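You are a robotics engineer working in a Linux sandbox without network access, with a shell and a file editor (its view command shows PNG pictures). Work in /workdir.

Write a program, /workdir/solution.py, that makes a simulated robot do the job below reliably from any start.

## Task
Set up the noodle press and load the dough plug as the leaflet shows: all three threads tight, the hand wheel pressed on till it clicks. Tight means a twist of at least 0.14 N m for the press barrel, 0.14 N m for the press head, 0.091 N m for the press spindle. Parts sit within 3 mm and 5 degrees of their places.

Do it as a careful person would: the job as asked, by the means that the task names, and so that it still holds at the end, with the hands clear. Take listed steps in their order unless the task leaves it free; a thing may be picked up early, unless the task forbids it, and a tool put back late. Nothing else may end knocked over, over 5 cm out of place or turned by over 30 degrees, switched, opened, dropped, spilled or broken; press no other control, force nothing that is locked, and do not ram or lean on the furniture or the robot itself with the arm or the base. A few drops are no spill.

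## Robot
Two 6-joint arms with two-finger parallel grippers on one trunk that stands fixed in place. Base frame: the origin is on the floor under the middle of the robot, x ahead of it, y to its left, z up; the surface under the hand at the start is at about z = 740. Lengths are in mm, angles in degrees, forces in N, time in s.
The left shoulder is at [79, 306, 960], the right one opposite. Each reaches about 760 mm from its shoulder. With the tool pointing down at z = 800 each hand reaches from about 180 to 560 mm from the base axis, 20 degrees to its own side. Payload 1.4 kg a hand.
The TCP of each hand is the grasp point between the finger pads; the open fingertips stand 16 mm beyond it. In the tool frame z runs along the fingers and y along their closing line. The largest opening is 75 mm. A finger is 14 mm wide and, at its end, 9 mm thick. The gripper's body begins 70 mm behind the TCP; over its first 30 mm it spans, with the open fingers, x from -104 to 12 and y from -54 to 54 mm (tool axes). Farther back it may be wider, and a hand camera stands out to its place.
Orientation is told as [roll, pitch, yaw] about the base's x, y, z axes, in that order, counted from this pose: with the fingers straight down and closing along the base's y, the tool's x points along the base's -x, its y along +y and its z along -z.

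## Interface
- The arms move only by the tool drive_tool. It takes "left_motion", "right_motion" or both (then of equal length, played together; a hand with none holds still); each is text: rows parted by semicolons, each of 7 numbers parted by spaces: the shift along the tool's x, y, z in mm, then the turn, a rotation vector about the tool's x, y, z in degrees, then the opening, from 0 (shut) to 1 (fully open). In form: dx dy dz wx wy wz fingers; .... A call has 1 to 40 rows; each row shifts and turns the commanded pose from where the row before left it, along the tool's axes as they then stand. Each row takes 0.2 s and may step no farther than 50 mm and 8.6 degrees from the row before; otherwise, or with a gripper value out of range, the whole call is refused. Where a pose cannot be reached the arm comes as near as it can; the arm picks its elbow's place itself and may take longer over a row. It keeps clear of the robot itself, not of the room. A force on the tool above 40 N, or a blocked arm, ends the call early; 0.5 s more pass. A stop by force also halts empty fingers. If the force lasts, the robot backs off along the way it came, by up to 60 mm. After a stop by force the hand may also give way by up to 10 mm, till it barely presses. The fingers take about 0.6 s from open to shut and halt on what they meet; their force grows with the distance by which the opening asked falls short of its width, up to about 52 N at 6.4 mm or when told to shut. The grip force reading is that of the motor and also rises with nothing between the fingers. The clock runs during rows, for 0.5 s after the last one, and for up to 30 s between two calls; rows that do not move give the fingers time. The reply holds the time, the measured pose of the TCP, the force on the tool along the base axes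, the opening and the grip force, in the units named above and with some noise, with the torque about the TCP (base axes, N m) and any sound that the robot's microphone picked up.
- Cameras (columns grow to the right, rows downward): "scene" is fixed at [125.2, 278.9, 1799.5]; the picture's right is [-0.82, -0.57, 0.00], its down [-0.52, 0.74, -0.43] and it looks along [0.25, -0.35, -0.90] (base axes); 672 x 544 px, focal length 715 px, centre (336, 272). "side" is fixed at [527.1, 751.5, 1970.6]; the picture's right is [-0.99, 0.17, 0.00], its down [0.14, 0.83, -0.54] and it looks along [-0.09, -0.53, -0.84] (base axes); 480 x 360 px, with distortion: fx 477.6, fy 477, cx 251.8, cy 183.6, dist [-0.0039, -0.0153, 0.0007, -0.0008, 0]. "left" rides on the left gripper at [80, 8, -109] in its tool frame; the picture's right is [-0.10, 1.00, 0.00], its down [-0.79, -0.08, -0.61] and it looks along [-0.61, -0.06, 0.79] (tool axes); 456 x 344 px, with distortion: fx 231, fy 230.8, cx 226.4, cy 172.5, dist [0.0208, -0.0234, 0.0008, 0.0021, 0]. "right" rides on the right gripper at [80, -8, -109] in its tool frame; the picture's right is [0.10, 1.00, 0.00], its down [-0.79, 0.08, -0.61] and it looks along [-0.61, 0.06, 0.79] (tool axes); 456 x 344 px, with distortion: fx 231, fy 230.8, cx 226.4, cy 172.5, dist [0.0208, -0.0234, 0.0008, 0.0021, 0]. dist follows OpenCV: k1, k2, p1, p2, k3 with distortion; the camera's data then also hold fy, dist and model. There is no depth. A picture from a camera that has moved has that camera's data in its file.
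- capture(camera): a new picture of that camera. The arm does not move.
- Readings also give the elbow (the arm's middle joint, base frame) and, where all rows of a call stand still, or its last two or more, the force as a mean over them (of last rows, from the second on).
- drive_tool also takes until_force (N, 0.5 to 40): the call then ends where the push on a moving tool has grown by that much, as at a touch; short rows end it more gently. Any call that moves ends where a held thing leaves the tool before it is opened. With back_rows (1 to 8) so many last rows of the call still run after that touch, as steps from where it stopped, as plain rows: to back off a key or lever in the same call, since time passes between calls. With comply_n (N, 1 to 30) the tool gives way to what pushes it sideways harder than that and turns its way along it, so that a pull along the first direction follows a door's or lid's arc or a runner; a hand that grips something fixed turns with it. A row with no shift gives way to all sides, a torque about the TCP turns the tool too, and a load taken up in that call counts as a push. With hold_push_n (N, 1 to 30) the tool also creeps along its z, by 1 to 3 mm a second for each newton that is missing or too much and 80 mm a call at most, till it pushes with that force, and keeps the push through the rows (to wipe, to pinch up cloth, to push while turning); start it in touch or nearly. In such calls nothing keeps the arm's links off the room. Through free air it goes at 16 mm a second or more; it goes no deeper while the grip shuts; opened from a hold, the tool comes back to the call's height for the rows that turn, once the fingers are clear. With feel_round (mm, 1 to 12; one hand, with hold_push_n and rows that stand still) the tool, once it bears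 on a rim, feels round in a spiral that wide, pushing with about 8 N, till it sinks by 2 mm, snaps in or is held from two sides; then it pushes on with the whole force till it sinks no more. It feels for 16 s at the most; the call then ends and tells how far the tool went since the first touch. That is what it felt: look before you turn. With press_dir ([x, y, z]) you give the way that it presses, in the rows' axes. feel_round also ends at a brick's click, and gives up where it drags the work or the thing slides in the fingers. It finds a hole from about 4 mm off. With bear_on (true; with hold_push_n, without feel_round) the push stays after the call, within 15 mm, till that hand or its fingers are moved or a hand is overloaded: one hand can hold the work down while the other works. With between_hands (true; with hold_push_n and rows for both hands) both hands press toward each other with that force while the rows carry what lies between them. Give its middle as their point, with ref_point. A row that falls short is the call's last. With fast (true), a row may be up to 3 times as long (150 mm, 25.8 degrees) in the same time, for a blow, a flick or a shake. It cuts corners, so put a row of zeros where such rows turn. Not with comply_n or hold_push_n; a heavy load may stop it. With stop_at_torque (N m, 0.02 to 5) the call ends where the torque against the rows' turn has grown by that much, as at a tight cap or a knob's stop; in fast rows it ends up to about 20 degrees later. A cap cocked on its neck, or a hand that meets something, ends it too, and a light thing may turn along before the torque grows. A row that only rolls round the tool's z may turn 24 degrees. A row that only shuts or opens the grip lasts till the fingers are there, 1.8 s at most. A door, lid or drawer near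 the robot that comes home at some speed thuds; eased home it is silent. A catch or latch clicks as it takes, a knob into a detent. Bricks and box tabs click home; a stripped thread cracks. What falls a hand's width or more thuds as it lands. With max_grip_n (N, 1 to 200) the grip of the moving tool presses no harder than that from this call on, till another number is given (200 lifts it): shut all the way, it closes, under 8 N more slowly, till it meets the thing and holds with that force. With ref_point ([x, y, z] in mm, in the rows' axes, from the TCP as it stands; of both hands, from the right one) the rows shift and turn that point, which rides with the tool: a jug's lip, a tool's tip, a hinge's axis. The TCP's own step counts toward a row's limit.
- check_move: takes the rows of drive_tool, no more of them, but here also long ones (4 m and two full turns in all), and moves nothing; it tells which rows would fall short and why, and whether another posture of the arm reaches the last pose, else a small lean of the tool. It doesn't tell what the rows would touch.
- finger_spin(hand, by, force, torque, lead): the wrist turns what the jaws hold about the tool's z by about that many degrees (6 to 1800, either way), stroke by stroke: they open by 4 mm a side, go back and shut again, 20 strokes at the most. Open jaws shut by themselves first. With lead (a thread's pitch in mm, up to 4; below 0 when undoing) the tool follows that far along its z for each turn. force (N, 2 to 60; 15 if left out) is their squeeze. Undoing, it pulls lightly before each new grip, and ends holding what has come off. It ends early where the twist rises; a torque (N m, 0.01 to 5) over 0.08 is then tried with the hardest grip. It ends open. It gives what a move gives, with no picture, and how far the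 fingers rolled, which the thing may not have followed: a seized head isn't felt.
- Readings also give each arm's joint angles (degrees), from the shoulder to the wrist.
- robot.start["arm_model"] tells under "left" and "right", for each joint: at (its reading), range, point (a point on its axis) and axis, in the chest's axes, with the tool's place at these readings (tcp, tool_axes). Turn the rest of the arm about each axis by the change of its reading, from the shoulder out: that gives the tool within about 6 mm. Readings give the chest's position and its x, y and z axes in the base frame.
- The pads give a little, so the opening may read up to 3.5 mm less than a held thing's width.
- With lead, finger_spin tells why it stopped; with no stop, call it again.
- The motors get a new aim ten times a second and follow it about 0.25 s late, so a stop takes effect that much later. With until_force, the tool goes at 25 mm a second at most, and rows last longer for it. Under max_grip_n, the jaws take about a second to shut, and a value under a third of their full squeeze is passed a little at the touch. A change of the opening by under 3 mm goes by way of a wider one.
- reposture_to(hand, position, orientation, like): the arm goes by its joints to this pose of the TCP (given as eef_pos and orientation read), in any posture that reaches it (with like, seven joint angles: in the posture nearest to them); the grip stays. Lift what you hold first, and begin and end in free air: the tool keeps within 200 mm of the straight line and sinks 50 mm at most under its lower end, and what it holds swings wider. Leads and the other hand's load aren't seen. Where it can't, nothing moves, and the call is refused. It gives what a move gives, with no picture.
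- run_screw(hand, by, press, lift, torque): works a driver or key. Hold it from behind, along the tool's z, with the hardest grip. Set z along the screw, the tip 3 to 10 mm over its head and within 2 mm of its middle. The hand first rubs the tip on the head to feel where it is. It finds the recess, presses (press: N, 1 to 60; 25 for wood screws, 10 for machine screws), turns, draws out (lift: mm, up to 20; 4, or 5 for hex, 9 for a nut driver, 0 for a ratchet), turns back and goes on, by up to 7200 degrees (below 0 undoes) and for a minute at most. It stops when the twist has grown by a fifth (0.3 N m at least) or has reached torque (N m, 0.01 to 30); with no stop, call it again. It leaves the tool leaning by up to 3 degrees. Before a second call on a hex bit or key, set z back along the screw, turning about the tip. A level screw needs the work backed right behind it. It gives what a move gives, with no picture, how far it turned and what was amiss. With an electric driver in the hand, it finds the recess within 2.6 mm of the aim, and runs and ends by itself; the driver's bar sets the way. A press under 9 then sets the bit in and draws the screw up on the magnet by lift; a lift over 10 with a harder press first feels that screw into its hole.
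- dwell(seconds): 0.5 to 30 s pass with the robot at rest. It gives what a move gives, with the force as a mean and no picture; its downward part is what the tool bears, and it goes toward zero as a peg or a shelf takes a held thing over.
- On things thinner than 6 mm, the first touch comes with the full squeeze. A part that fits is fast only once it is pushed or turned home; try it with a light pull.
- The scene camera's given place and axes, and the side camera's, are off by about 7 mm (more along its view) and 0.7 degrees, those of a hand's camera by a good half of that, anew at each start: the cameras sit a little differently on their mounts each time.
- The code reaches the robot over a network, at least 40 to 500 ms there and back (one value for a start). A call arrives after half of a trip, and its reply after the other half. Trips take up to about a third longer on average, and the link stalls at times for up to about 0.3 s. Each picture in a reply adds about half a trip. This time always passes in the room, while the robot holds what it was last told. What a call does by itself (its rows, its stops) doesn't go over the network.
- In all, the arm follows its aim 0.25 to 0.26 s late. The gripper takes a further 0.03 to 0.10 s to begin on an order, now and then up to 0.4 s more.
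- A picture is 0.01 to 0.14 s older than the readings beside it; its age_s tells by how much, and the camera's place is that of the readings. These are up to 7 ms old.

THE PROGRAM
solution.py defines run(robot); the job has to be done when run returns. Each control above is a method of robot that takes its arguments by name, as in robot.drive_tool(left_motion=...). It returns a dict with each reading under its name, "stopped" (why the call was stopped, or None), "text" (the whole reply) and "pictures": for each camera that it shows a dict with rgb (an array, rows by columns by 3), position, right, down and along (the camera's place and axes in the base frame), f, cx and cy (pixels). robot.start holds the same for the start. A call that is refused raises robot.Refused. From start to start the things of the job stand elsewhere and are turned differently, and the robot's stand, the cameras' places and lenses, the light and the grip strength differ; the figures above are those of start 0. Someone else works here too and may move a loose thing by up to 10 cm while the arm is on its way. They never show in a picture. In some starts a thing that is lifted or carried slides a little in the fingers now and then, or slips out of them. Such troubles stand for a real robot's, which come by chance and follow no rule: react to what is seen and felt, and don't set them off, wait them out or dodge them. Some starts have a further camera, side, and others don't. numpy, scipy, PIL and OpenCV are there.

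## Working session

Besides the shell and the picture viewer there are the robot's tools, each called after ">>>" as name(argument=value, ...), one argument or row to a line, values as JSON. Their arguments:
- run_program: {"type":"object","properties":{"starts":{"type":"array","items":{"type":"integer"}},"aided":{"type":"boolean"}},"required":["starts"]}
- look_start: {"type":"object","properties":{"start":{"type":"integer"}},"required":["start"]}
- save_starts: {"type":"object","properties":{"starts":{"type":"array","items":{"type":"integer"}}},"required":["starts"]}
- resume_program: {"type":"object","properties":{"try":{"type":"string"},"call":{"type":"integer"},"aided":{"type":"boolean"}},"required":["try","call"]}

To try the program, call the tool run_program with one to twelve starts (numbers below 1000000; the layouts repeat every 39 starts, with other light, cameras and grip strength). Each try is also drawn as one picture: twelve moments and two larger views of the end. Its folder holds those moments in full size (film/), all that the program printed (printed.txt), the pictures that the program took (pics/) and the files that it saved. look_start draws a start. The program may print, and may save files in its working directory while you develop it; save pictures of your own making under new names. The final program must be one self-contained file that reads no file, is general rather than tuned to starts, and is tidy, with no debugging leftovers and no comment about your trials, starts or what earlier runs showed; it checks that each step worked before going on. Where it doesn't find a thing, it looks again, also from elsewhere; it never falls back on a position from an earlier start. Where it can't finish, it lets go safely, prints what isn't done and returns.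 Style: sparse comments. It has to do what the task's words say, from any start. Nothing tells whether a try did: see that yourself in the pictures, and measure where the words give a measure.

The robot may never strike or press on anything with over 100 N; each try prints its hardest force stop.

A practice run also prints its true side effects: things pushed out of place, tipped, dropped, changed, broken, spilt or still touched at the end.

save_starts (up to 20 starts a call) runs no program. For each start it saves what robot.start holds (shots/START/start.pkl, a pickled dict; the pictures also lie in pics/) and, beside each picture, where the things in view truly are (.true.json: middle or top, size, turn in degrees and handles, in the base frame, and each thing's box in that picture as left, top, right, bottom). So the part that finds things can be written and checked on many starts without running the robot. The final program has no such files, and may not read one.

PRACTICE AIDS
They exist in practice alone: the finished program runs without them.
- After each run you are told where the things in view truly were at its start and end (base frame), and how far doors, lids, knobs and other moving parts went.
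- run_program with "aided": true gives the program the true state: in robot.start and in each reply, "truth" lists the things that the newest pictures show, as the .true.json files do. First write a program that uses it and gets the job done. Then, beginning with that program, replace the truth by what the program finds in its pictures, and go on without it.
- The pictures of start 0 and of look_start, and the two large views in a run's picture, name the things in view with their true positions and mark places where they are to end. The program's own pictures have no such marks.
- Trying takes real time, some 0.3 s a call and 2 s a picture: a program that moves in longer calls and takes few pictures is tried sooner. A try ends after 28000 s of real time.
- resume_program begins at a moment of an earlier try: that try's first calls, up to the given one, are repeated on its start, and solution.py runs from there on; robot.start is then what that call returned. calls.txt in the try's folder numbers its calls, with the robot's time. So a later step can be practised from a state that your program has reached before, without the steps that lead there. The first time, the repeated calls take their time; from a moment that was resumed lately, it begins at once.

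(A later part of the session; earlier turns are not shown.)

>>> run_program(
  starts=[1,4,8,9,13,22,14,15,16,17,18,19],
  aided=true,
)

```text
start 1: the program ran to its end; ended at 1309 s after 541 calls; force stops 0; side effects: none; picture: runs/034_start1/film.png
truly, at the start (base frame, mm): press foot middle [336.0, 0.0, 756.0], turned -99.0 degrees; noodle dish middle [314.0, 160.0, 754.0], turned -90.0 degrees; press leg middle [537.0, 281.0, 790.0], turned -100.0 degrees; press leg middle [528.0, 232.0, 790.0], turned -100.0 degrees; press leg middle [519.0, 183.0, 790.0], turned -100.0 degrees; press cradle middle [378.0, 311.0, 748.0], turned 74.0 degrees; noodle die middle [307.0, -153.0, 749.0], turned -157.0 degrees; dough plug middle [357.0, -266.0, 760.0], turned 3.0 degrees; piston middle [289.0, -254.0, 755.0], turned -133.0 degrees; press barrel middle [497.0, 19.0, 778.0], turned 111.0 degrees; press head middle [566.0, -267.0, 757.0], turned -175.0 degrees; press spindle middle [236.0, 156.0, 767.0], turned -124.0 degrees; hand wheel middle [459.0, -199.0, 753.0], turned 160.0 degrees; pin rack middle [523.0, 208.0, 753.0], turned -100.0 degrees; dough saucer middle [314.0, -380.0, 747.0], turned -90.0 degrees; leaflet middle [692.0, 12.0, 873.0], turned -90.0 degrees
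truly, at the end (base frame, mm): press foot middle [336.0, 0.0, 756.0], turned -99.0 degrees; noodle dish middle [334.0, 1.0, 768.0], turned 169.0 degrees; press leg middle [313.0, 62.0, 799.0], turned -148.0 degrees; press leg middle [295.0, -52.0, 798.0], turned -160.0 degrees; press leg middle [402.0, -10.0, 799.0], turned -139.0 degrees; press cradle middle [330.0, 16.0, 837.0], turned 21.0 degrees; noodle die middle [337.0, 0.0, 846.0], turned -145.0 degrees; dough plug middle [334.0, -2.0, 875.0], turned 50.0 degrees; piston middle [336.0, 0.0, 910.0], turned -133.0 degrees; press barrel middle [336.0, 0.0, 876.0], turned 133.0 degrees; press head middle [336.0, 0.0, 923.0], turned -100.0 degrees; press spindle middle [336.0, 0.0, 954.0], turned -109.0 degrees; hand wheel middle [336.0, 0.0, 984.0], turned -169.0 degrees; dough saucer middle [314.0, -380.0, 747.0], turned -90.0 degrees; pot cap middle [384.0, 555.0, 745.0], turned -90.0 degrees; thumb nut middle [489.0, 560.0, 748.0], turned -90.0 degrees
cpu 116 calls 542

start 4: the program ran to its end; ended at 1339 s after 584 calls; force stops 0; side effects: none; picture: runs/034_start4/film.png
truly, at the start (base frame, mm): press foot middle [295.0, 33.0, 756.0], turned -78.0 degrees; noodle dish middle [299.0, 213.0, 754.0], turned -94.0 degrees; press leg middle [447.0, 425.0, 790.0], turned -83.0 degrees; press leg middle [453.0, 375.0, 790.0], turned -83.0 degrees; press leg middle [460.0, 326.0, 790.0], turned -83.0 degrees; press cradle middle [308.0, 374.0, 748.0], turned -159.0 degrees; noodle die middle [368.0, -197.0, 749.0], turned 7.0 degrees; dough plug middle [418.0, -298.0, 760.0], turned 175.0 degrees; piston middle [236.0, -113.0, 755.0], turned 77.0 degrees; press barrel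 middle [207.0, -208.0, 778.0], turned -121.0 degrees; press head middle [443.0, -190.0, 757.0], turned 10.0 degrees; press spindle middle [460.0, 163.0, 767.0], turned -15.0 degrees; hand wheel middle [449.0, -53.0, 753.0], turned -113.0 degrees; dough saucer middle [264.0, -330.0, 747.0], turned -90.0 degrees; leaflet middle [635.0, -10.0, 873.0], turned -91.0 degrees; pin rack middle [457.0, 351.0, 753.0], turned -83.0 degrees
truly, at the end (base frame, mm): press foot middle [295.0, 33.0, 756.0], turned -78.0 degrees; noodle dish middle [294.0, 32.0, 768.0], turned -86.0 degrees; press leg middle [250.0, 82.0, 799.0], turned -143.0 degrees; press leg middle [274.0, -29.0, 798.0], turned -165.0 degrees; press leg middle [359.0, 47.0, 799.0], turned -147.0 degrees; press cradle middle [289.0, 18.0, 837.0], turned 162.0 degrees; noodle die middle [295.0, 33.0, 846.0], turned 49.0 degrees; dough plug middle [295.0, 33.0, 875.0], turned -111.0 degrees; piston middle [295.0, 34.0, 910.0], turned 72.0 degrees; press barrel middle [295.0, 33.0, 876.0], turned -97.0 degrees; press head middle [295.0, 33.0, 923.0], turned 105.0 degrees; press spindle middle [295.0, 33.0, 954.0], turned 5.0 degrees; hand wheel middle [295.0, 33.0, 984.0], turned -93.0 degrees; dough saucer middle [264.0, -330.0, 747.0], turned -90.0 degrees; pin rack middle [456.0, 350.0, 753.0], turned -82.0 degrees; pot cap middle [334.0, 605.0, 745.0], turned -90.0 degrees
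Trying again, as the barrel could not be gripped.
cpu 132 calls 585

start 8: the program ran to its end; ended at 1331 s after 596 calls; force stops 0; side effects: none; picture: runs/034_start8/film.png
truly, at the start (base frame, mm): press foot middle [483.0, -173.0, 756.0], turned -110.0 degrees; noodle dish middle [342.0, 1.0, 754.0], turned -85.0 degrees; press leg middle [543.0, 157.0, 790.0], turned -91.0 degrees; press leg middle [542.0, 107.0, 790.0], turned -91.0 degrees; press leg middle [541.0, 57.0, 790.0], turned -91.0 degrees; press cradle middle [410.0, 201.0, 748.0], turned -101.0 degrees; noodle die middle [482.0, -499.0, 749.0], turned 173.0 degrees; dough plug middle [312.0, -285.0, 760.0], turned -82.0 degrees; piston middle [303.0, -409.0, 755.0], turned 61.0 degrees; press barrel middle [386.0, -344.0, 778.0], turned 81.0 degrees; press head middle [650.0, -445.0, 757.0], turned 72.0 degrees; press spindle middle [670.0, 130.0, 767.0], turned 70.0 degrees; hand wheel middle [428.0, -427.0, 753.0], turned 76.0 degrees; chilli paste pot middle [344.0, 405.0, 753.0], turned -90.0 degrees; pot cap middle [434.0, 405.0, 745.0], turned -90.0 degrees; steamed leaf parcel middle [339.0, 533.0, 753.0], turned -93.0 degrees
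truly, at the end (base frame, mm): press foot middle [483.0, -173.0, 756.0], turned -110.0 degrees; noodle dish middle [481.0, -174.0, 768.0], turned -151.0 degrees; press leg middle [470.0, -108.0, 798.0], turned -125.0 degrees; press leg middle [433.0, -216.0, 798.0], turned -121.0 degrees; press leg middle [545.0, -195.0, 798.0], turned -143.0 degrees; press cradle middle [498.0, -179.0, 837.0], turned -110.0 degrees; noodle die middle [482.0, -173.0, 846.0], turned -146.0 degrees; dough plug middle [481.0, -175.0, 875.0], turned -105.0 degrees; piston middle [482.0, -173.0, 910.0], turned 109.0 degrees; press barrel middle [483.0, -173.0, 876.0], turned 142.0 degrees; press head middle [483.0, -173.0, 923.0], turned 150.0 degrees; press spindle middle [483.0, -173.0, 954.0], turned -45.0 degrees; hand wheel middle [483.0, -173.0, 984.0], turned 106.0 degrees; pot cap middle [434.0, 405.0, 745.0], turned -90.0 degrees; dough saucer middle [364.0, -530.0, 747.0], turned -90.0 degrees; thumb nut middle [539.0, 410.0, 748.0], turned -90.0 degrees
cpu 113 calls 597

start 9: the program ran to its end; ended at 433 s after 226 calls; force stops 0; side effects: none; picture: runs/034_start9/film.png
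truly, at the start (base frame, mm): press foot middle [443.0, -120.0, 756.0], turned -95.0 degrees; noodle dish middle [472.0, 63.0, 754.0], turned 144.0 degrees; press leg middle [601.0, 179.0, 790.0], turned -93.0 degrees; press leg middle [598.0, 129.0, 790.0], turned -93.0 degrees; press leg middle [595.0, 79.0, 790.0], turned -93.0 degrees; press cradle middle [501.0, 312.0, 748.0], turned 147.0 degrees; noodle die middle [399.0, -306.0, 749.0], turned -149.0 degrees; dough plug middle [447.0, -564.0, 760.0], turned 146.0 degrees; piston middle [653.0, -421.0, 755.0], turned -116.0 degrees; press barrel middle [528.0, -378.0, 778.0], turned 96.0 degrees; press head middle [606.0, -187.0, 757.0], turned 22.0 degrees; press spindle middle [615.0, -41.0, 767.0], turned 4.0 degrees; hand wheel middle [578.0, -284.0, 753.0], turned 34.0 degrees; chilli paste pot middle [394.0, 455.0, 753.0], turned -90.0 degrees; pot cap middle [484.0, 455.0, 745.0], turned -90.0 degrees; steamed leaf parcel middle [389.0, 583.0, 753.0], turned -93.0 degrees
truly, at the end (base frame, mm): press foot middle [443.0, -120.0, 756.0], turned -95.0 degrees; noodle dish middle [443.0, -118.0, 768.0], turned 138.0 degrees; press leg middle [415.0, -60.0, 799.0], turned -126.0 degrees; press leg middle [406.0, -174.0, 799.0], turned -146.0 degrees; press leg middle [509.0, -125.0, 798.0], turned -135.0 degrees; press cradle middle [434.0, -133.0, 837.0], turned 145.0 degrees; noodle die middle [399.0, -306.0, 749.0], turned -149.0 degrees; dough plug middle [447.0, -564.0, 760.0], turned 146.0 degrees; piston middle [653.0, -421.0, 755.0], turned -116.0 degrees; press barrel middle [528.0, -378.0, 778.0], turned 96.0 degrees; press head middle [606.0, -187.0, 757.0], turned 22.0 degrees; press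 spindle middle [615.0, -41.0, 767.0], turned 4.0 degrees; hand wheel middle [578.0, -284.0, 753.0], turned 34.0 degrees; chilli paste pot middle [394.0, 455.0, 753.0], turned -90.0 degrees; dough saucer middle [451.0, -495.0, 747.0], turned -112.0 degrees; steamed leaf parcel middle [389.0, 583.0, 753.0], turned -93.0 degrees
Trying again, as the cradle cannot be brought to its place.
Trying again, as a move is out of reach.
Trying again, as a move is out of reach.
Trying again, as a move is out of reach.
Trying again, as a move is out of reach.
Trying again, as a move is out of reach.
Trying again, as a move is out of reach.
Trying again, as a move is out of reach.
Trying again, as a move is out of reach.
Trying again, as a move is out of reach.
Stopped, as the cradle could not be fitted. Not fitted: cradle, die, barrel, plug, piston, head, spindle, wheel.
cpu 67 calls 227

start 13: the program ran to its end; ended at 1297 s after 571 calls; force stops 0; side effects: none; picture: runs/034_start13/film.png
truly, at the start (base frame, mm): press foot middle [408.0, -81.0, 756.0], turned -90.0 degrees; noodle dish middle [313.0, 167.0, 754.0], turned -98.0 degrees; press leg middle [481.0, 339.0, 790.0], turned -93.0 degrees; press leg middle [478.0, 289.0, 790.0], turned -93.0 degrees; press leg middle [475.0, 239.0, 790.0], turned -93.0 degrees; press cradle middle [319.0, 340.0, 748.0], turned 79.0 degrees; noodle die middle [318.0, 52.0, 749.0], turned 4.0 degrees; dough plug middle [355.0, -424.0, 765.0], turned -111.0 degrees; piston middle [535.0, -46.0, 755.0], turned 167.0 degrees; press barrel middle [398.0, -278.0, 778.0], turned -87.0 degrees; press head middle [507.0, -469.0, 757.0], turned 52.0 degrees; press spindle middle [286.0, -66.0, 767.0],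 turned -143.0 degrees; hand wheel middle [575.0, -321.0, 753.0], turned -56.0 degrees; chilli paste pot middle [294.0, 505.0, 753.0], turned -90.0 degrees; pot cap middle [384.0, 505.0, 745.0], turned -90.0 degrees; steamed leaf parcel middle [289.0, 633.0, 753.0], turned -93.0 degrees
truly, at the end (base frame, mm): press foot middle [408.0, -81.0, 756.0], turned -90.0 degrees; noodle dish middle [407.0, -81.0, 768.0], turned -105.0 degrees; press leg middle [374.0, -24.0, 798.0], turned -141.0 degrees; press leg middle [375.0, -138.0, 798.0], turned -138.0 degrees; press leg middle [474.0, -80.0, 798.0], turned -134.0 degrees; press cradle middle [400.0, -67.0, 837.0], turned 30.0 degrees; noodle die middle [408.0, -81.0, 846.0], turned -8.0 degrees; dough plug middle [410.0, -83.0, 875.0], turned -55.0 degrees; piston middle [407.0, -81.0, 910.0], turned 145.0 degrees; press barrel middle [408.0, -81.0, 876.0], turned -37.0 degrees; press head middle [408.0, -81.0, 923.0], turned 98.0 degrees; press spindle middle [408.0, -81.0, 954.0], turned 156.0 degrees; hand wheel middle [408.0, -81.0, 984.0], turned -3.0 degrees; chilli paste pot middle [294.0, 505.0, 753.0], turned -90.0 degrees; dough saucer middle [355.0, -424.0, 747.0], turned -111.0 degrees; pot cap middle [384.0, 505.0, 745.0], turned -90.0 degrees
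cpu 119 calls 572

start 22: the program ran to its end; ended at 895 s after 372 calls; force stops 0; side effects: none; picture: runs/034_start22/film.png
truly, at the start (base frame, mm): press foot middle [272.0, -82.0, 756.0], turned -80.0 degrees; noodle dish middle [538.0, 249.0, 754.0], turned 70.0 degrees; press leg middle [386.0, 297.0, 790.0], turned -86.0 degrees; press leg middle [390.0, 247.0, 790.0], turned -86.0 degrees; press leg middle [394.0, 198.0, 790.0], turned -86.0 degrees; press cradle middle [239.0, 267.0, 748.0], turned 8.0 degrees; noodle die middle [443.0, -37.0, 749.0], turned 53.0 degrees; dough plug middle [306.0, -343.0, 760.0], turned 2.0 degrees; piston middle [176.0, -251.0, 755.0], turned 91.0 degrees; press barrel middle [424.0, -134.0, 778.0], turned 80.0 degrees; press head middle [433.0, -394.0, 757.0], turned -89.0 degrees; press spindle middle [399.0, 69.0, 767.0], turned 122.0 degrees; hand wheel middle [393.0, -291.0, 753.0], turned -81.0 degrees; pin rack middle [392.0, 223.0, 753.0], turned -86.0 degrees; leaflet middle [588.0, -50.0, 873.0], turned -90.0 degrees; dough saucer middle [214.0, -430.0, 747.0], turned -90.0 degrees
truly, at the end (base frame, mm): press foot middle [272.0, -82.0, 756.0], turned -80.0 degrees; noodle dish middle [271.0, -80.0, 770.0], turned -1.0 degrees; press leg middle [230.0, -32.0, 798.0], turned -122.0 degrees; press leg middle [338.0, -72.0, 799.0], turned -141.0 degrees; press leg middle [250.0, -144.0, 798.0], turned -150.0 degrees; press cradle middle [262.0, -70.0, 837.0], turned 39.0 degrees; noodle die middle [272.0, -83.0, 846.0], turned 52.0 degrees; dough plug middle [274.0, -83.0, 875.0], turned 61.0 degrees; piston middle [176.0, -251.0, 755.0], turned 91.0 degrees; press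 barrel middle [272.0, -82.0, 876.0], turned 128.0 degrees; press head middle [433.0, -394.0, 757.0], turned -89.0 degrees; press spindle middle [399.0, 69.0, 767.0], turned 122.0 degrees; hand wheel middle [393.0, -291.0, 753.0], turned -81.0 degrees; dough saucer middle [214.0, -430.0, 747.0], turned -90.0 degrees; pot cap middle [284.0, 505.0, 745.0], turned -90.0 degrees; chilli paste pot middle [194.0, 505.0, 753.0], turned -90.0 degrees
Trying again, as the piston is out of reach.
Trying again, as the piston is out of reach.
Trying again, as the piston is out of reach.
Trying again, as the piston is out of reach.
Trying again, as the piston is out of reach.
Trying again, as the piston is out of reach.
Trying again, as the piston is out of reach.
Trying again, as the piston is out of reach.
Trying again, as the piston is out of reach.
Trying again, as the piston is out of reach.
Stopped, as the piston could not be fitted. Not fitted: piston, head, spindle, wheel.
cpu 112 calls 373

start 14: the program ran to its end; ended at 506 s after 227 calls; force stops 0; side effects: none; picture: runs/034_start14/film.png
truly, at the start (base frame, mm): press foot middle [393.0, -55.0, 756.0], turned -10.0 degrees; noodle dish middle [268.0, 167.0, 754.0], turned -51.0 degrees; press leg middle [421.0, 245.0, 790.0], turned -80.0 degrees; press leg middle [429.0, 196.0, 790.0], turned -80.0 degrees; press leg middle [438.0, 146.0, 790.0], turned -80.0 degrees; press cradle middle [258.0, 323.0, 748.0], turned 11.0 degrees; noodle die middle [221.0, -83.0, 749.0], turned -70.0 degrees; dough plug middle [490.0, -338.0, 760.0], turned 29.0 degrees; piston middle [285.0, -331.0, 755.0], turned -14.0 degrees; press barrel middle [257.0, -240.0, 778.0], turned -174.0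 degrees; press head middle [364.0, -334.0, 757.0], turned -177.0 degrees; press spindle middle [434.0, 318.0, 767.0], turned 68.0 degrees; hand wheel middle [387.0, -221.0, 753.0], turned -89.0 degrees; chilli paste pot middle [244.0, 505.0, 753.0], turned -90.0 degrees; pot cap middle [334.0, 505.0, 745.0], turned -90.0 degrees; thumb nut middle [439.0, 510.0, 748.0], turned -90.0 degrees
truly, at the end (base frame, mm): press foot middle [393.0, -55.0, 756.0], turned -10.0 degrees; noodle dish middle [393.0, -56.0, 768.0], turned 177.0 degrees; press leg middle [421.0, 245.0, 790.0], turned -80.0 degrees; press leg middle [429.0, 196.0, 790.0], turned -80.0 degrees; press leg middle [438.0, 146.0, 790.0], turned -80.0 degrees; press cradle middle [258.0, 323.0, 748.0], turned 11.0 degrees; noodle die middle [221.0, -83.0, 749.0], turned -70.0 degrees; dough plug middle [490.0, -338.0, 760.0], turned 29.0 degrees; piston middle [285.0, -331.0, 755.0], turned -14.0 degrees; press barrel middle [257.0, -240.0, 778.0], turned -174.0 degrees; press head middle [364.0, -334.0, 757.0], turned -177.0 degrees; press spindle middle [434.0, 318.0, 767.0], turned 68.0 degrees; hand wheel middle [387.0, -221.0, 753.0], turned -89.0 degrees; dough saucer middle [264.0, -430.0, 747.0], turned -90.0 degrees; chilli paste pot middle [244.0, 505.0, 753.0], turned -90.0 degrees; pot cap middle [334.0, 505.0, 745.0], turned -90.0 degrees
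Trying again, as the leg is out of reach.
Trying again, as the leg is out of reach.
Trying again, as the leg is out of reach.
Trying again, as the leg is out of reach.
Trying again, as the leg is out of reach.
Trying again, as the leg is out of reach.
Trying again, as the leg is out of reach.
Trying again, as the leg is out of reach.
Trying again, as the leg is out of reach.
Trying again, as the leg is out of reach.
Stopped, as the leg could not be fitted. Not fitted: leg, leg, leg, cradle, die, barrel, plug, piston, head, spindle, wheel.
cpu 108 calls 228

start 15: the program ran to its end; ended at 1571 s after 823 calls; force stops 0; side effects: none; picture: runs/034_start15/film.png
truly, at the start (base frame, mm): press foot middle [418.0, -74.0, 756.0], turned -90.0 degrees; noodle dish middle [381.0, 127.0, 754.0], turned 34.0 degrees; press leg middle [556.0, 300.0, 790.0], turned -92.0 degrees; press leg middle [554.0, 250.0, 790.0], turned -92.0 degrees; press leg middle [553.0, 200.0, 790.0], turned -92.0 degrees; press cradle middle [399.0, 311.0, 748.0], turned -137.0 degrees; noodle die middle [499.0, -329.0, 749.0], turned 168.0 degrees; dough plug middle [294.0, -501.0, 760.0], turned -82.0 degrees; piston middle [526.0, -438.0, 755.0], turned 69.0 degrees; press barrel middle [485.0, -232.0, 778.0], turned 172.0 degrees; press head middle [630.0, -336.0, 757.0], turned 92.0 degrees; press spindle middle [627.0, 330.0, 767.0], turned 85.0 degrees; hand wheel middle [584.0, -214.0, 753.0], turned 141.0 degrees; chilli paste pot middle [344.0, 505.0, 753.0], turned -90.0 degrees; pot cap middle [434.0, 505.0, 745.0], turned -90.0 degrees; dough saucer middle [364.0, -430.0, 747.0], turned -90.0 degrees
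truly, at the end (base frame, mm): press foot middle [418.0, -74.0, 756.0], turned -90.0 degrees; noodle dish middle [417.0, -75.0, 768.0], turned 21.0 degrees; press leg middle [385.0, -17.0, 798.0], turned -136.0 degrees; press leg middle [384.0, -131.0, 798.0], turned -137.0 degrees; press leg middle [484.0, -74.0, 798.0], turned -130.0 degrees; press cradle middle [519.0, 322.0, 748.0], turned -156.0 degrees; noodle die middle [499.0, -329.0, 749.0], turned 168.0 degrees; dough plug middle [294.0, -501.0, 760.0], turned -82.0 degrees; piston middle [526.0, -438.0, 755.0], turned 69.0 degrees; press barrel middle [485.0, -232.0, 778.0], turned 172.0 degrees; press head middle [630.0, -336.0, 757.0], turned 92.0 degrees; press spindle middle [627.0, 330.0, 767.0], turned 85.0 degrees; hand wheel middle [584.0, -214.0, 753.0], turned 141.0 degrees; chilli paste pot middle [344.0, 505.0, 753.0], turned -90.0 degrees; dough saucer middle [364.0, -430.0, 747.0], turned -90.0 degrees; pot cap middle [434.0, 505.0, 745.0], turned -90.0 degrees
Trying again, as the cradle could not be gripped.
Trying again, as the cradle could not be gripped.
Trying again, as the cradle could not be gripped.
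Trying again, as the cradle could not be gripped.
Trying again, as the cradle could not be gripped.
Trying again, as the cradle could not be gripped.
Trying again, as the cradle could not be gripped.
Trying again, as the cradle could not be gripped.
Trying again, as the cradle could not be gripped.
Trying again, as the cradle could not be gripped.
Stopped, as the cradle could not be fitted. Not fitted: cradle, die, barrel, plug, piston, head, spindle, wheel.
cpu 143 calls 824

start 16: the program ran to its end; ended at 1164 s after 557 calls; force stops 0; side effects: none; picture: runs/034_start16/film.png
truly, at the start (base frame, mm): press foot middle [365.0, -198.0, 756.0], turned -3.0 degrees; noodle dish middle [381.0, -28.0, 754.0], turned -46.0 degrees; press leg middle [560.0, 160.0, 790.0], turned -84.0 degrees; press leg middle [565.0, 110.0, 790.0], turned -84.0 degrees; press leg middle [571.0, 60.0, 790.0], turned -84.0 degrees; press cradle middle [415.0, 225.0, 748.0], turned 67.0 degrees; noodle die middle [545.0, -135.0, 749.0], turned -46.0 degrees; dough plug middle [355.0, -643.0, 760.0], turned 113.0 degrees; piston middle [556.0, -522.0, 755.0], turned -36.0 degrees; press barrel middle [561.0, -380.0, 778.0], turned -156.0 degrees; press head middle [383.0, -395.0, 757.0], turned -93.0 degrees; press spindle middle [601.0, -197.0, 767.0], turned -96.0 degrees; hand wheel middle [468.0, -353.0, 753.0], turned 119.0 degrees; chilli paste pot middle [344.0, 405.0, 753.0], turned -90.0 degrees; pot cap middle [434.0, 405.0, 745.0], turned -90.0 degrees; steamed leaf parcel middle [339.0, 533.0, 753.0], turned -93.0 degrees
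truly, at the end (base frame, mm): press foot middle [365.0, -199.0, 756.0], turned -3.0 degrees; noodle dish middle [366.0, -200.0, 768.0], turned -72.0 degrees; press leg middle [371.0, -133.0, 799.0], turned -128.0 degrees; press leg middle [307.0, -228.0, 799.0], turned -151.0 degrees; press leg middle [421.0, -236.0, 799.0], turned -117.0 degrees; press cradle middle [368.0, -182.0, 837.0], turned -5.0 degrees; noodle die middle [366.0, -199.0, 846.0], turned -40.0 degrees; dough plug middle [365.0, -201.0, 875.0], turned 112.0 degrees; piston middle [366.0, -199.0, 910.0], turned 14.0 degrees; press barrel middle [366.0, -199.0, 876.0], turned -91.0 degrees; press head middle [366.0, -199.0, 923.0], turned 165.0 degrees; press spindle middle [366.0, -199.0, 954.0], turned -147.0 degrees; hand wheel middle [366.0, -199.0, 984.0], turned 171.0 degrees; chilli paste pot middle [344.0, 405.0, 753.0], turned -90.0 degrees; dough saucer middle [364.0, -530.0, 747.0], turned -90.0 degrees; pot cap middle [434.0, 405.0, 745.0], turned -90.0 degrees
cpu 124 calls 558

start 17: the program ran to its end; ended at 1224 s after 568 calls; force stops 0; side effects: none; picture: runs/034_start17/film.png
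truly, at the start (base frame, mm): press foot middle [328.0, -32.0, 756.0], turned -85.0 degrees; noodle dish middle [390.0, 176.0, 754.0], turned -1.0 degrees; press leg middle [528.0, 347.0, 790.0], turned -86.0 degrees; press leg middle [531.0, 297.0, 790.0], turned -86.0 degrees; press leg middle [534.0, 247.0, 790.0], turned -86.0 degrees; press cradle middle [348.0, 389.0, 748.0], turned 42.0 degrees; noodle die middle [360.0, -243.0, 749.0], turned -17.0 degrees; dough plug middle [439.0, -503.0, 760.0], turned 91.0 degrees; piston middle [449.0, -345.0, 755.0], turned -143.0 degrees; press barrel middle [447.0, -204.0, 778.0], turned 78.0 degrees; press head middle [512.0, -111.0, 757.0], turned 175.0 degrees; press spindle middle [528.0, 10.0, 767.0], turned -13.0 degrees; hand wheel middle [555.0, -323.0, 753.0], turned -112.0 degrees; chilli paste pot middle [294.0, 555.0, 753.0], turned -90.0 degrees; pot cap middle [384.0, 555.0, 745.0], turned -90.0 degrees; thumb nut middle [489.0, 560.0, 748.0], turned -90.0 degrees
truly, at the end (base frame, mm): press foot middle [328.0, -32.0, 756.0], turned -85.0 degrees; noodle dish middle [326.0, -33.0, 768.0], turned -34.0 degrees; press leg middle [289.0, 22.0, 799.0], turned -149.0 degrees; press leg middle [300.0, -92.0, 798.0], turned -158.0 degrees; press leg middle [393.0, -26.0, 798.0], turned -135.0 degrees; press cradle middle [318.0, -18.0, 837.0], turned 35.0 degrees; noodle die middle [328.0, -32.0, 846.0], turned 69.0 degrees; dough plug middle [328.0, -33.0, 875.0], turned 142.0 degrees; piston middle [328.0, -32.0, 910.0], turned -103.0 degrees; press barrel middle [328.0, -32.0, 875.0], turned 113.0 degrees; press head middle [328.0, -32.0, 923.0], turned -127.0 degrees; press spindle middle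 [328.0, -32.0, 954.0], turned 46.0 degrees; hand wheel middle [328.0, -32.0, 984.0], turned -47.0 degrees; dough saucer middle [314.0, -380.0, 747.0], turned -90.0 degrees; chilli paste pot middle [294.0, 555.0, 753.0], turned -90.0 degrees; pot cap middle [384.0, 555.0, 745.0], turned -90.0 degrees
Trying again, as the right arm stopped in row 12 (right hand): the held thing left the tool; the commanded pose is now the measured one.
cpu 120 calls 569

start 18: the program ran to its end; ended at 1066 s after 529 calls; force stops 0; side effects: none; picture: runs/034_start18/film.png
truly, at the start (base frame, mm): press foot middle [523.0, 21.0, 756.0], turned -92.0 degrees; noodle dish middle [488.0, 183.0, 754.0], turned 107.0 degrees; press leg middle [639.0, 301.0, 790.0], turned -106.0 degrees; press leg middle [626.0, 253.0, 790.0], turned -106.0 degrees; press leg middle [612.0, 205.0, 790.0], turned -106.0 degrees; press cradle middle [463.0, 337.0, 748.0], turned 163.0 degrees; noodle die middle [364.0, -122.0, 749.0], turned 7.0 degrees; dough plug middle [678.0, -347.0, 760.0], turned 113.0 degrees; piston middle [380.0, -224.0, 755.0], turned 106.0 degrees; press barrel middle [520.0, -172.0, 778.0], turned -173.0 degrees; press head middle [464.0, -254.0, 757.0], turned -79.0 degrees; press spindle middle [619.0, 405.0, 767.0], turned 143.0 degrees; hand wheel middle [582.0, -305.0, 753.0], turned 99.0 degrees; chilli paste pot middle [394.0, 555.0, 753.0], turned -90.0 degrees; pot cap middle [484.0, 555.0, 745.0], turned -90.0 degrees; steamed leaf parcel middle [389.0, 683.0, 753.0], turned -93.0 degrees
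truly, at the end (base frame, mm): press foot middle [523.0, 21.0, 756.0], turned -92.0 degrees; noodle dish middle [521.0, 22.0, 768.0], turned 92.0 degrees; press leg middle [491.0, 79.0, 799.0], turned -135.0 degrees; press leg middle [486.0, -35.0, 799.0], turned -137.0 degrees; press leg middle [588.0, 18.0, 799.0], turned -127.0 degrees; press cradle middle [512.0, 6.0, 837.0], turned 147.0 degrees; noodle die middle [522.0, 21.0, 846.0], turned 33.0 degrees; dough plug middle [519.0, 19.0, 875.0], turned 148.0 degrees; piston middle [380.0, -224.0, 755.0], turned 106.0 degrees; press barrel middle [521.0, 20.0, 876.0], turned -128.0 degrees; press head middle [464.0, -254.0, 757.0], turned -79.0 degrees; press spindle middle [619.0, 405.0, 767.0], turned 143.0 degrees; hand wheel middle [582.0, -305.0, 753.0], turned 99.0 degrees; dough saucer middle [414.0, -380.0, 747.0], turned -90.0 degrees; chilli paste pot middle [393.0, 554.0, 753.0], turned -90.0 degrees; pot cap middle [484.0, 555.0, 745.0], turned -90.0 degrees
Trying again, as the plug has come off.
Trying again, as the plug is out of reach.
Trying again, as the plug is out of reach.
Trying again, as the plug is out of reach.
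Trying again, as the plug is out of reach.
Trying again, as the plug is out of reach.
Trying again, as the plug is out of reach.
Trying again, as the plug is out of reach.
Trying again, as the plug is out of reach.
Trying again, as the plug is out of reach.
Stopped, as the plug could not be fitted. Not fitted: plug, piston, head, spindle, wheel.
cpu 171 calls 530

start 19: the program ran to its end; ended at 1194 s after 561 calls; force stops 0; side effects: none; picture: runs/034_start19/film.png
truly, at the start (base frame, mm): press foot middle [322.0, -137.0, 756.0], turned -92.0 degrees; noodle dish middle [275.0, 30.0, 754.0], turned -21.0 degrees; press leg middle [457.0, 208.0, 790.0], turned -91.0 degrees; press leg middle [456.0, 158.0, 790.0], turned -91.0 degrees; press leg middle [455.0, 108.0, 790.0], turned -91.0 degrees; press cradle middle [317.0, 238.0, 748.0], turned -86.0 degrees; noodle die middle [247.0, -298.0, 749.0], turned -150.0 degrees; dough plug middle [216.0, -381.0, 760.0], turned 160.0 degrees; piston middle [458.0, -138.0, 755.0], turned 57.0 degrees; press barrel middle [470.0, -50.0, 778.0], turned 163.0 degrees; press head middle [413.0, -409.0, 757.0], turned -116.0 degrees; press spindle middle [215.0, 159.0, 767.0], turned 150.0 degrees; hand wheel middle [482.0, -228.0, 753.0], turned 77.0 degrees; chilli paste pot middle [244.0, 455.0, 753.0], turned -90.0 degrees; pot cap middle [334.0, 455.0, 745.0], turned -90.0 degrees; thumb nut middle [439.0, 460.0, 748.0], turned -90.0 degrees
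truly, at the end (base frame, mm): press foot middle [322.0, -137.0, 756.0], turned -92.0 degrees; noodle dish middle [322.0, -135.0, 768.0], turned 40.0 degrees; press leg middle [291.0, -79.0, 798.0], turned -146.0 degrees; press leg middle [288.0, -193.0, 798.0], turned -157.0 degrees; press leg middle [388.0, -138.0, 798.0], turned -147.0 degrees; press cradle middle [339.0, -137.0, 837.0], turned -92.0 degrees; noodle die middle [323.0, -137.0, 846.0], turned -81.0 degrees; dough plug middle [323.0, -135.0, 875.0], turned -95.0 degrees; piston middle [322.0, -136.0, 910.0], turned 61.0 degrees; press barrel middle [322.0, -137.0, 876.0], turned 171.0 degrees; press head middle [322.0, -137.0, 923.0], turned -73.0 degrees; press spindle middle [322.0, -137.0, 954.0], turned -118.0 degrees; hand wheel middle [322.0, -137.0, 984.0], turned 123.0 degrees; chilli paste pot middle [244.0, 455.0, 753.0], turned -90.0 degrees; dough saucer middle [264.0, -480.0, 747.0], turned -90.0 degrees; pin rack middle [454.0, 132.0, 753.0], turned -91.0 degrees
cpu 119 calls 562
```

```bash
cd /workdir; echo ---9; awk '/======== cradle/{p=1} p' runs/034_start9/trace.txt | cut -c1-200 | head -34; echo ---14; head -24 runs/034_start14/trace.txt | cut -c1-200;  awk '/======== leg/{p=1} p' runs/034_start14/trace.txt | cut -c1-200 | head -8; echo ---15; awk '/======== cradle/{p=1} p' runs/034_start15/trace.txt | cut -c1-200 | head -30
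```

```text
---9
 200  384.8 fit_part ======== cradle cpu61
 202  389.7   track cradle True q0.82/466 [495.4 332.0 737.5] y118 l0.8 true[510 326 740] t0 err[-14.6 6.2 -2.5]
 205  394.0   track cradle True q0.79/478 [495.4 331.2 737.6] y117 l0.6 true[510 326 740] t0 err[-14.6 5.3 -2.4]
 208  398.8   shut F[-2 0 2] Mz-0.02 w48.6 z766.8
 208  398.8   take_hold left tilt28 q[-6 42 99 19 73 -37] left[2.9 0.4 1.7 0.1 0.2 0.0]
 210  401.2   load q0.74/408 best0.74 of 81   d [-1.1 -0.3 -0.5 0.5 1.0 -0.4] [488.6 329.2 765.7] y117 l1.8 true[503 325 766] t1 err[-14.4 4.3 -0.3]
 210  401.2 put berth [433.4 -115.2 829.0] y-4 l0.0
 213  412.7   load q0.76/406 best0.77 of 81   d [0.0 -0.1 0.5 -0.7 0.6 -0.1] [431.9 -113.4 851.6] y116 l0.7 true[444 -117 849] t2 err[-12.6 4.1 2.6]
 213  412.7   track foot True q0.84/107 [430.9 -115.5 740.4] y-4 l0.5 true[443 -120 740] t0 err[-12.1 4.5 0.4]
 213  412.7 line_up TROUBLE the cradle cannot be brought to its place
 213  412.7 put TROUBLE the cradle cannot be brought to its place
 213  412.7 transfer TROUBLE the cradle cannot be brought to its place
 213  412.7 recover !! cradle true[444 -117 849] t2 err[-12.6 4.1 2.6]
 214  417.9 recover TROUBLE a move is out of reach
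 214  417.9 recover !! cradle true[443 -117 849] t2 err[-11.6 4.1 2.6]
 215  418.7 recover TROUBLE a move is out of reach
 215  418.7 recover !! cradle true[443 -117 849] t2 err[-11.6 4.1 2.6]
 216  419.5 recover TROUBLE a move is out of reach
 216  419.5 recover !! cradle true[443 -117 849] t2 err[-11.6 4.1 2.6]
 217  420.3 recover TROUBLE a move is out of reach
 217  420.3 recover !! cradle true[443 -117 849] t2 err[-11.6 4.1 2.6]
 218  421.1 recover TROUBLE a move is out of reach
 218  421.1 recover !! cradle true[443 -117 849] t2 err[-11.6 4.1 2.6]
 219  421.9 recover TROUBLE a move is out of reach
 219  421.9 recover !! cradle true[443 -117 849] t2 err[-11.6 4.1 2.6]
 220  422.6 recover TROUBLE a move is out of reach
 220  422.6 recover !! cradle true[443 -117 849] t2 err[-11.6 4.1 2.6]
 221  423.4 recover TROUBLE a move is out of reach
 221  423.4 recover !! cradle true[443 -117 849] t2 err[-11.6 4.1 2.6]
 222  424.2 recover TROUBLE a move is out of reach
 222  424.2 fit_part TROUBLE the cradle could not be fitted
 222  424.2 withdraw END 8 left
 223  425.4     play 31 !!  force on the tool changed by as much as was asked F[1 -1 -0] Mz0.00 w48.6 z875.0 q5 11 lag[0.0 0.0 0.0 0.0 0.0 0.0] true[442 -116 842] t2 err[-11.3 3.9 3.7]
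---14
  35   60.1   calibrate right n12 [6 4 6 10 1 2 10 5 4 4 5 6] [-0.0 1.0 -0.3 -0.7 1.1 0.6 -0.0 -0.2 0.3 -0.1 0.0 3.5 0.2 -1.1 -0.0 -0.5 0.2 -0.7 -0.1 -0.1 -0.0]
  70  125.3   calibrate left n13 [3 1 5 8 2 3 1 3 2 9 3 2 4] [0.0 1.0 0.3 2.2 1.1 2.2 0.2 -0.2 0.3 0.0 -0.3 3.9 -0.3 -1.2 -0.0 -0.3 -0.0 -0.8 -0.1 -0.1 -0.0]
 172  361.4   prepare cpu73 leaflet [509.5 -44.9 740.0] y-1 l0.0
      foot [395.9 -59.0 740.0] y80 l0.0 true[393 -55 740] t0 err[2.9 -4.0 0.0]
      head [365.0 -338.7 740.0] y0 l0.0 true[364 -334 740] t0 err[1.0 -4.7 0.0]
      die [221.5 -87.5 740.0] y0 l0.0 true[221 -83 740] t0 err[0.5 -4.5 0.0]
      cradle [267.0 303.6 740.0] y101 l0.0 true[261 307 740] t0 err[5.8 -3.2 0.0]
      dish [272.2 165.1 740.0] y-0 l0.0 true[268 167 740] t0 err[4.2 -1.9 0.0]
      saucer [263.8 -433.3 740.0] y-0 l0.0 true[264 -430 740] t0 err[-0.2 -3.3 0.0]
      barrel [257.3 -243.9 740.0] y0 l0.0 true[257 -240 740] t0 err[0.3 -3.9 0.0]
      wheel [390.1 -225.7 740.0] y30 l0.0 true[387 -221 740] t0 err[3.1 -4.7 0.0]
      plug [491.3 -342.3 740.0] y0 l0.0 true[490 -338 740] t0 err[1.3 -4.3 0.0]
      spindle [439.0 314.4 740.0] y-0 l0.0 true[434 318 740] t0 err[5.0 -3.6 0.0]
      piston [286.9 -334.4 740.0] y0 l0.0 true[285 -331 740] t0 err[1.9 -3.4 0.0]
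 172  361.4 fit_part ======== dish cpu73
 174  374.5   track dish True q0.86/214 [271.1 166.6 738.3] y0 l0.1 true[268 167 740] t0 err[3.1 -0.4 -1.7]
 174  374.5   track cradle True q0.84/497 [265.1 305.5 739.8] y101 l0.2 true[261 307 740] t0 err[4.0 -1.3 -0.2]
 179  382.6   track dish True q0.86/202 [271.8 167.3 738.4] y0 l0.2 true[268 167 740] t0 err[3.8 0.3 -1.6]
 182  387.9   shut F[-1 0 0] Mz0.01 w3.7 z768.2
 182  387.9   take_hold left tilt22 q[39 39 107 50 101 55] left[-0.4 -1.4 1.0 0.2 -0.0 0.0]
 184  390.4   load q0.87/186 best0.87 of 81   d [-1.7 1.4 2.4 3.4 4.3 0.1] [269.7 170.0 772.9] y0 l5.6 true[267 169 769] t6 err[2.7 1.0 3.9]
 184  390.4 put berth [395.9 -59.0 754.0] y80 l0.0
 187  399.7   load q0.86/186 best0.86 of 81   d [0.3 -0.0 0.3 0.2 -0.7 -0.0] [395.9 -59.5 796.9] y-130 l1.1 true[394 -55 797] t1 err[1.9 -4.5 -0.1]
 187  399.7   track foot True q0.83/346 [395.0 -58.2 740.5] y80 l0.2 true[393 -55 740] t0 err[2.0 -3.2 0.5]
 207  456.1 fit_part ======== leg cpu91
 207  456.1 take_hold TROUBLE the leg is out of reach
 207  456.1 transfer TROUBLE the leg is out of reach
 207  456.1 recover !! leg true[438 146 746] t0 err[76.4 -168.0 -2.4]
 207  456.1 look_for !! foot
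 210  467.5   track foot True q0.78/403 best0.79 of 8 [395.7 -58.7 739.4] y80 l0.3 true[393 -55 740] t0 err[2.7 -3.7 -0.6]
 210  467.5 take_hold TROUBLE the leg is out of reach
 210  467.5 transfer TROUBLE the leg is out of reach
---15
 278  552.9 fit_part ======== cradle cpu83
 280  557.6   track cradle True q0.75/472 best0.75 of 2 [362.4 329.2 740.1] y74 l1.4 true[388 323 740] t0 err[-25.4 6.2 0.1]
 280  557.6   track rack False q0.68/186 best0.68 of 2 [531.7 227.7 738.6] y88 l0.7 true[552 225 740] t0 err[-20.3 2.7 -1.4]
 284  564.4   track cradle True q0.72/441 best0.72 of 2 [362.2 328.2 739.5] y74 l1.5 true[388 323 740] t0 err[-25.5 5.2 -0.5]
 289  572.5   track cradle True q0.79/495 [364.4 327.2 740.0] y74 l2.0 true[388 323 740] t0 err[-23.4 4.1 -0.0]
 294  580.3   track cradle True q0.79/482 [364.2 327.9 739.9] y74 l2.0 true[388 323 740] t0 err[-23.5 4.8 -0.1]
 299  588.9   track cradle True q0.80/489 [369.9 330.3 740.1] y78 l1.0 true[396 323 740] t0 err[-26.0 7.1 0.1]
 299  588.9   track rack True q0.88/167 [530.3 230.9 739.9] y89 l0.9 true[552 225 740] t0 err[-21.7 5.9 -0.1]
 304  596.7   track cradle True q0.81/490 [369.7 329.3 739.5] y78 l1.0 true[396 323 740] t0 err[-26.2 6.0 -0.5]
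 309  605.2   track cradle True q0.52/437 best0.76 of 2 [380.6 326.8 744.2] y73 l1.1 true[412 324 740] t0 err[-31.2 2.8 4.2]
 312  609.8   track cradle True q0.74/408 best0.75 of 2 [379.7 326.8 744.4] y73 l1.5 true[412 324 740] t0 err[-32.0 2.8 4.4]
 316  615.8   shut F[1 -0 3] Mz-0.04 w55.9 z774.2
 320  621.9   track cradle True q0.73/477 best0.73 of 2 [386.5 325.4 740.4] y72 l1.7 true[412 321 740] t0 err[-25.5 4.2 0.4]
 320  621.9   track rack True q0.70/195 best0.70 of 2 [529.0 229.0 738.4] y88 l1.2 true[552 225 740] t0 err[-23.0 4.0 -1.6]
 324  628.6   track cradle True q0.73/443 [386.0 326.0 739.3] y72 l1.6 true[412 321 740] t0 err[-25.9 4.7 -0.7]
 329  636.7   track cradle True q0.80/494 [388.0 324.3 739.9] y72 l1.9 true[412 321 740] t0 err[-24.0 3.1 -0.1]
 334  644.5   track cradle True q0.79/488 [387.7 325.2 739.8] y72 l2.0 true[412 321 740] t0 err[-24.2 4.0 -0.2]
 337  649.4 take_hold TROUBLE the cradle could not be gripped
 337  649.4 transfer TROUBLE the cradle could not be gripped
 337  649.4 recover !! cradle true[417 321 740] t0 err[-28.8 4.4 -0.2]
 339  651.3 look_for !! foot
 342  659.6   track foot True q0.80/333 [391.2 -68.8 739.5] y120 l0.3 true[418 -74 740] t0 err[-26.8 5.2 -0.5]
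 345  668.2   track cradle True q0.81/491 [391.4 325.9 739.6] y74 l0.9 true[417 321 740] t0 err[-25.2 5.0 -0.4]
 345  668.2   track rack True q0.85/160 [528.8 228.8 739.6] y89 l0.9 true[552 225 740] t0 err[-23.2 3.8 -0.4]
 345  668.2   track spindle True q0.69/62 best0.69 of 3 [610.5 333.2 740.8] y-0 l0.1 true[627 330 740] t0 err[-16.5 3.2 0.8]
 349  674.4   track cradle True q0.79/487 [391.1 326.7 739.3] y74 l1.0 true[417 321 740] t0 err[-25.5 5.8 -0.7]
 354  682.3   track cradle True q0.56/487 best0.77 of 3 [399.9 330.3 740.1] y70 l0.6 true[424 322 740] t0 err[-24.5 8.7 0.1]
 354  682.3   track rack True q0.85/196 [530.6 231.0 740.5] y88 l0.4 true[552 225 740] t0 err[-21.4 6.0 0.5]
 354  682.3   track spindle False q0.35/126 best0.37 of 4 [608.8 333.0 740.0] y-0 l0.0 true[627 330 740] t0 err[-18.2 3.0 0.0]
 359  690.4   track cradle True q0.75/493 best0.75 of 2 [399.9 330.0 740.1] y70 l0.6 true[424 322 740] t0 err[-24.5 8.3 0.1]
```

```bash
cd /workdir && echo ---18; awk '/======== plug/{p=1} p' runs/034_start18/trace.txt | cut -c1-220 | head -40; echo ---4; awk '/======== barrel/{p=1} p' runs/034_start4/trace.txt | cut -c1-200 | head -36
```

```text
---18
 389  732.6 fit_part ======== plug cpu89
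 391  737.6   track plug True q0.87/127 [687.9 -353.1 741.5] y-0 l0.6 true[678 -347 740] t0 err[9.9 -6.1 1.5]
 394  741.7   track plug True q0.85/125 [687.8 -352.7 741.8] y-0 l0.6 true[678 -347 740] t0 err[9.8 -5.7 1.8]
 397  746.5   shut F[-3 1 -0] Mz-0.01 w37.2 z781.9
 397  746.5   take_hold right tilt42 q[-6 66 56 19 85 -7] left[1.4 0.4 0.8 0.2 0.3 -0.3]
 399  748.9   load q0.86/99 best0.86 of 81   d [0.4 -1.5 -0.4 -0.5 0.6 0.2] [683.5 -353.6 767.3] y0 l2.0 true[673 -349 765] t2 err[10.5 -4.6 2.3]
 399  748.9 put berth [537.4 19.3 895.2] y24 l0.0
 402  758.3   load q0.84/98 best0.84 of 81   d [1.2 0.3 0.2 0.4 -1.4 -0.2] [539.0 19.5 947.8] y34 l0.8 true[526 20 947] t1 err[13.0 -0.5 0.8]
 402  758.3   track barrel True q0.85/149 [534.2 17.5 838.0] y24 l0.0 true[523 20 837] t0 err[11.2 -2.5 1.0]
 408  769.2   load q0.84/99 best0.85 of 81   d [-0.7 -0.0 -0.1 -0.1 0.7 0.0] [533.8 17.8 926.1] y34 l0.6 true[521 19 926] t1 err[12.8 -1.2 0.1]
 408  769.2   track barrel True q0.85/157 [534.8 17.8 837.8] y24 l0.6 true[523 20 837] t0 err[11.8 -2.2 0.8]
 408  769.2   line_up (10, None) tilt42 q[33 40 60 41 87 -3] bias[0.2 -0.5 -0.3 -0.2 0.3 -0.3]
 415  788.4   sink True off[-2.6 -1.0 -3.3] F[-1 -2 -1] Mz0.01 w37.2 z933.0 true[519 19 892] t1 err[13.0 -2.4 0.5]
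 418  792.3 check 
 421  794.9   track barrel True q0.00/0 best0.83 of 2 [534.4 16.1 838.1] y24 l0.4 true[521 20 837] t0 err[13.4 -3.9 1.1]
 423  797.1   track barrel True q0.89/10 best0.80 of 2 [532.8 16.2 837.7] y24 l0.4 true[521 20 837] t0 err[11.8 -3.8 0.7]
 425  800.5   track barrel True q0.00/0 best0.78 of 2 [532.5 18.0 837.0] y24 l0.4 true[521 20 837] t0 err[11.5 -2.0 -0.0]
 425  800.5 search !! plug cpu95
 428  809.3   suspects q0.00/0 best0.73 of 15 ['[393.7 -186.9 769.9] y71 l92.0', '[587.9 -275.5 759.0] y-109 l86.0'] true[519 19 855] t0 err[13.5 -1.0 -0.0]
 433  826.1   suspects q0.57/136 best0.64 of 10 [] true[519 19 855] t0 err[13.5 -1.0 -0.0]
 433  826.1   suspects q0.47/135 best0.47 of 10 [] true[519 19 855] t0 err[13.5 -1.0 -0.0]
 433  826.1   examine q0.36/118 best0.36 of 2 None
 437  833.8   suspects q0.51/137 best0.62 of 11 [] true[519 19 855] t0 err[13.5 -1.0 -0.0]
 437  833.8   suspects q0.45/137 best0.48 of 11 [] true[519 19 855] t0 err[13.5 -1.0 -0.0]
 437  833.8   examine q0.41/116 best0.41 of 2 None
 440  844.1   suspects q0.52/49 best0.74 of 14 ['[553.7 -16.1 754.1] y0 l0.1', '[529.7 -50.2 773.6] y36 l87.5'] true[519 19 855] t0 err[13.5 -1.0 -0.0]
 445  862.5   suspects q0.34/124 best0.63 of 9 [] true[519 19 855] t0 err[13.5 -1.0 -0.0]
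 445  862.5   suspects q0.56/131 best0.68 of 9 ['[562.2 -36.7 772.0] y130 l89.8'] true[519 19 855] t0 err[13.5 -1.0 -0.0]
 445  862.5   examine q0.54/83 best0.65 of 4 None
 449  871.7   suspects q0.45/137 best0.55 of 9 [] true[519 19 855] t0 err[13.5 -1.0 -0.0]
 449  871.7   suspects q0.55/131 best0.69 of 10 ['[515.8 -38.5 771.1] y49 l88.1', '[530.5 -23.4 773.9] y170 l91.7'] true[519 19 855] t0 err[13.5 -1.0 -0.0]
 449  871.7   examine q0.53/84 best0.69 of 6 None
 451  875.7   suspects q0.55/64 best0.71 of 14 ['[568.8 -29.4 773.2] y-117 l91.5', '[617.2 246.8 785.4] y78 l89.8'] true[519 19 855] t0 err[13.5 -1.0 -0.0]
 455  885.2   suspects q0.37/135 best0.77 of 10 ['[567.6 27.0 774.8] y151 l91.4', '[583.5 12.1 754.1] y-0 l0.2'] true[519 19 855] t0 err[13.5 -1.0 -0.0]
 455  885.2   suspects q0.34/119 best0.68 of 10 ['[577.7 14.6 753.1] y0 l0.2'] true[519 19 855] t0 err[13.5 -1.0 -0.0]
 455  885.2   examine q0.77/52 best0.81 of 8 None
 460  898.7   suspects q0.35/136 best0.60 of 10 [] true[519 19 855] t0 err[13.5 -1.0 -0.0]
 460  898.7   suspects q0.43/131 best0.62 of 11 [] true[519 19 855] t0 err[13.5 -1.0 -0.0]
 460  898.7   examine q0.54/101 best0.56 of 2 None
 463  907.7   suspects q0.65/38 best0.65 of 14 ['[558.1 78.8 772.1] y-35 l90.2'] true[519 19 855] t0 err[13.5 -1.0 -0.0]
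---4
 248  549.9 fit_part ======== barrel cpu77
 250  554.3   track barrel False q0.37/291 best0.38 of 5 [217.5 -203.2 740.0] y-0 l0.0 true[207 -208 740] t0 err[10.5 4.8 0.0]
 250  554.3 look_for !! barrel
 252  557.5   track barrel True q0.87/273 [216.1 -204.7 741.6] y-0 l0.4 true[207 -208 740] t0 err[9.1 3.3 1.6]
 252  557.5   close_in !! False
 254  560.9   track barrel False q0.40/289 best0.40 of 5 [216.1 -204.7 741.6] y-0 l0.4 true[207 -208 740] t0 err[9.1 3.3 1.6]
 254  560.9 look_for !! barrel
 256  564.1   track barrel True q0.87/273 [216.3 -204.7 742.1] y-0 l0.4 true[207 -208 740] t0 err[9.3 3.3 2.1]
 256  564.1   close_in !! False
 258  567.6   track barrel False q0.39/289 best0.39 of 5 [216.3 -204.7 742.1] y-0 l0.4 true[207 -208 740] t0 err[9.3 3.3 2.1]
 258  567.6 look_for !! barrel
 260  570.9   track barrel True q0.88/274 [216.2 -204.5 742.0] y0 l0.4 true[207 -208 740] t0 err[9.2 3.5 2.0]
 260  570.9   close_in !! False
 262  574.3   track barrel False q0.39/289 best0.39 of 5 [216.2 -204.5 742.0] y0 l0.4 true[207 -208 740] t0 err[9.2 3.5 2.0]
 262  574.3 look_for !! barrel
 264  577.5   track barrel True q0.87/274 [215.8 -204.4 742.1] y0 l0.3 true[207 -208 740] t0 err[8.8 3.6 2.1]
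 264  577.5   close_in !! False
 266  581.0   track barrel False q0.38/291 best0.39 of 5 [215.8 -204.4 742.1] y0 l0.3 true[207 -208 740] t0 err[8.8 3.6 2.1]
 266  581.0 look_for !! barrel
 268  584.2   track barrel True q0.87/275 [216.3 -204.6 742.3] y0 l0.3 true[207 -208 740] t0 err[9.3 3.4 2.3]
 268  584.2   close_in !! False
 270  588.6   track barrel False q0.38/289 best0.38 of 5 [216.3 -204.6 742.3] y0 l0.3 true[207 -208 740] t0 err[9.3 3.4 2.3]
 270  588.6 look_for !! barrel
 272  591.8   track barrel True q0.87/273 [216.0 -204.6 742.1] y0 l0.3 true[207 -208 740] t0 err[9.0 3.4 2.1]
 272  591.8   close_in !! False
 272  591.8 take_hold TROUBLE the barrel could not be gripped
 272  591.8 transfer TROUBLE the barrel could not be gripped
 272  591.8 recover !! barrel true[207 -208 740] t0 err[9.0 3.4 2.1]
 273  593.1 look_for !! cradle
 276  600.7   track cradle True q0.84/403 [301.0 38.5 826.9] y12 l0.6 true[294 34 829] t0 err[6.6 4.9 -2.1]
 279  609.8   track barrel True q0.87/269 [215.9 -204.0 742.4] y0 l0.4 true[207 -208 740] t0 err[8.9 4.0 2.4]
 279  609.8   track piston True q0.84/71 [244.1 -108.2 739.9] y-0 l0.2 true[236 -113 740] t0 err[8.1 4.8 -0.1]
 279  609.8   track saucer True q0.87/125 [274.4 -325.2 735.0] y-0 l0.8 true[264 -330 740] t0 err[10.4 4.8 -5.0]
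 282  614.7   track barrel True q0.87/270 [216.3 -204.1 741.6] y0 l0.4 true[207 -208 740] t0 err[9.3 3.9 1.6]
 285  620.4   shut F[-1 0 0] Mz0.00 w49.4 z800.3
 285  620.4   take_hold right tilt10 q[27 17 134 43 90 11] left[-1.7 -0.4 -0.6 -0.0 -0.3 -0.2]
```

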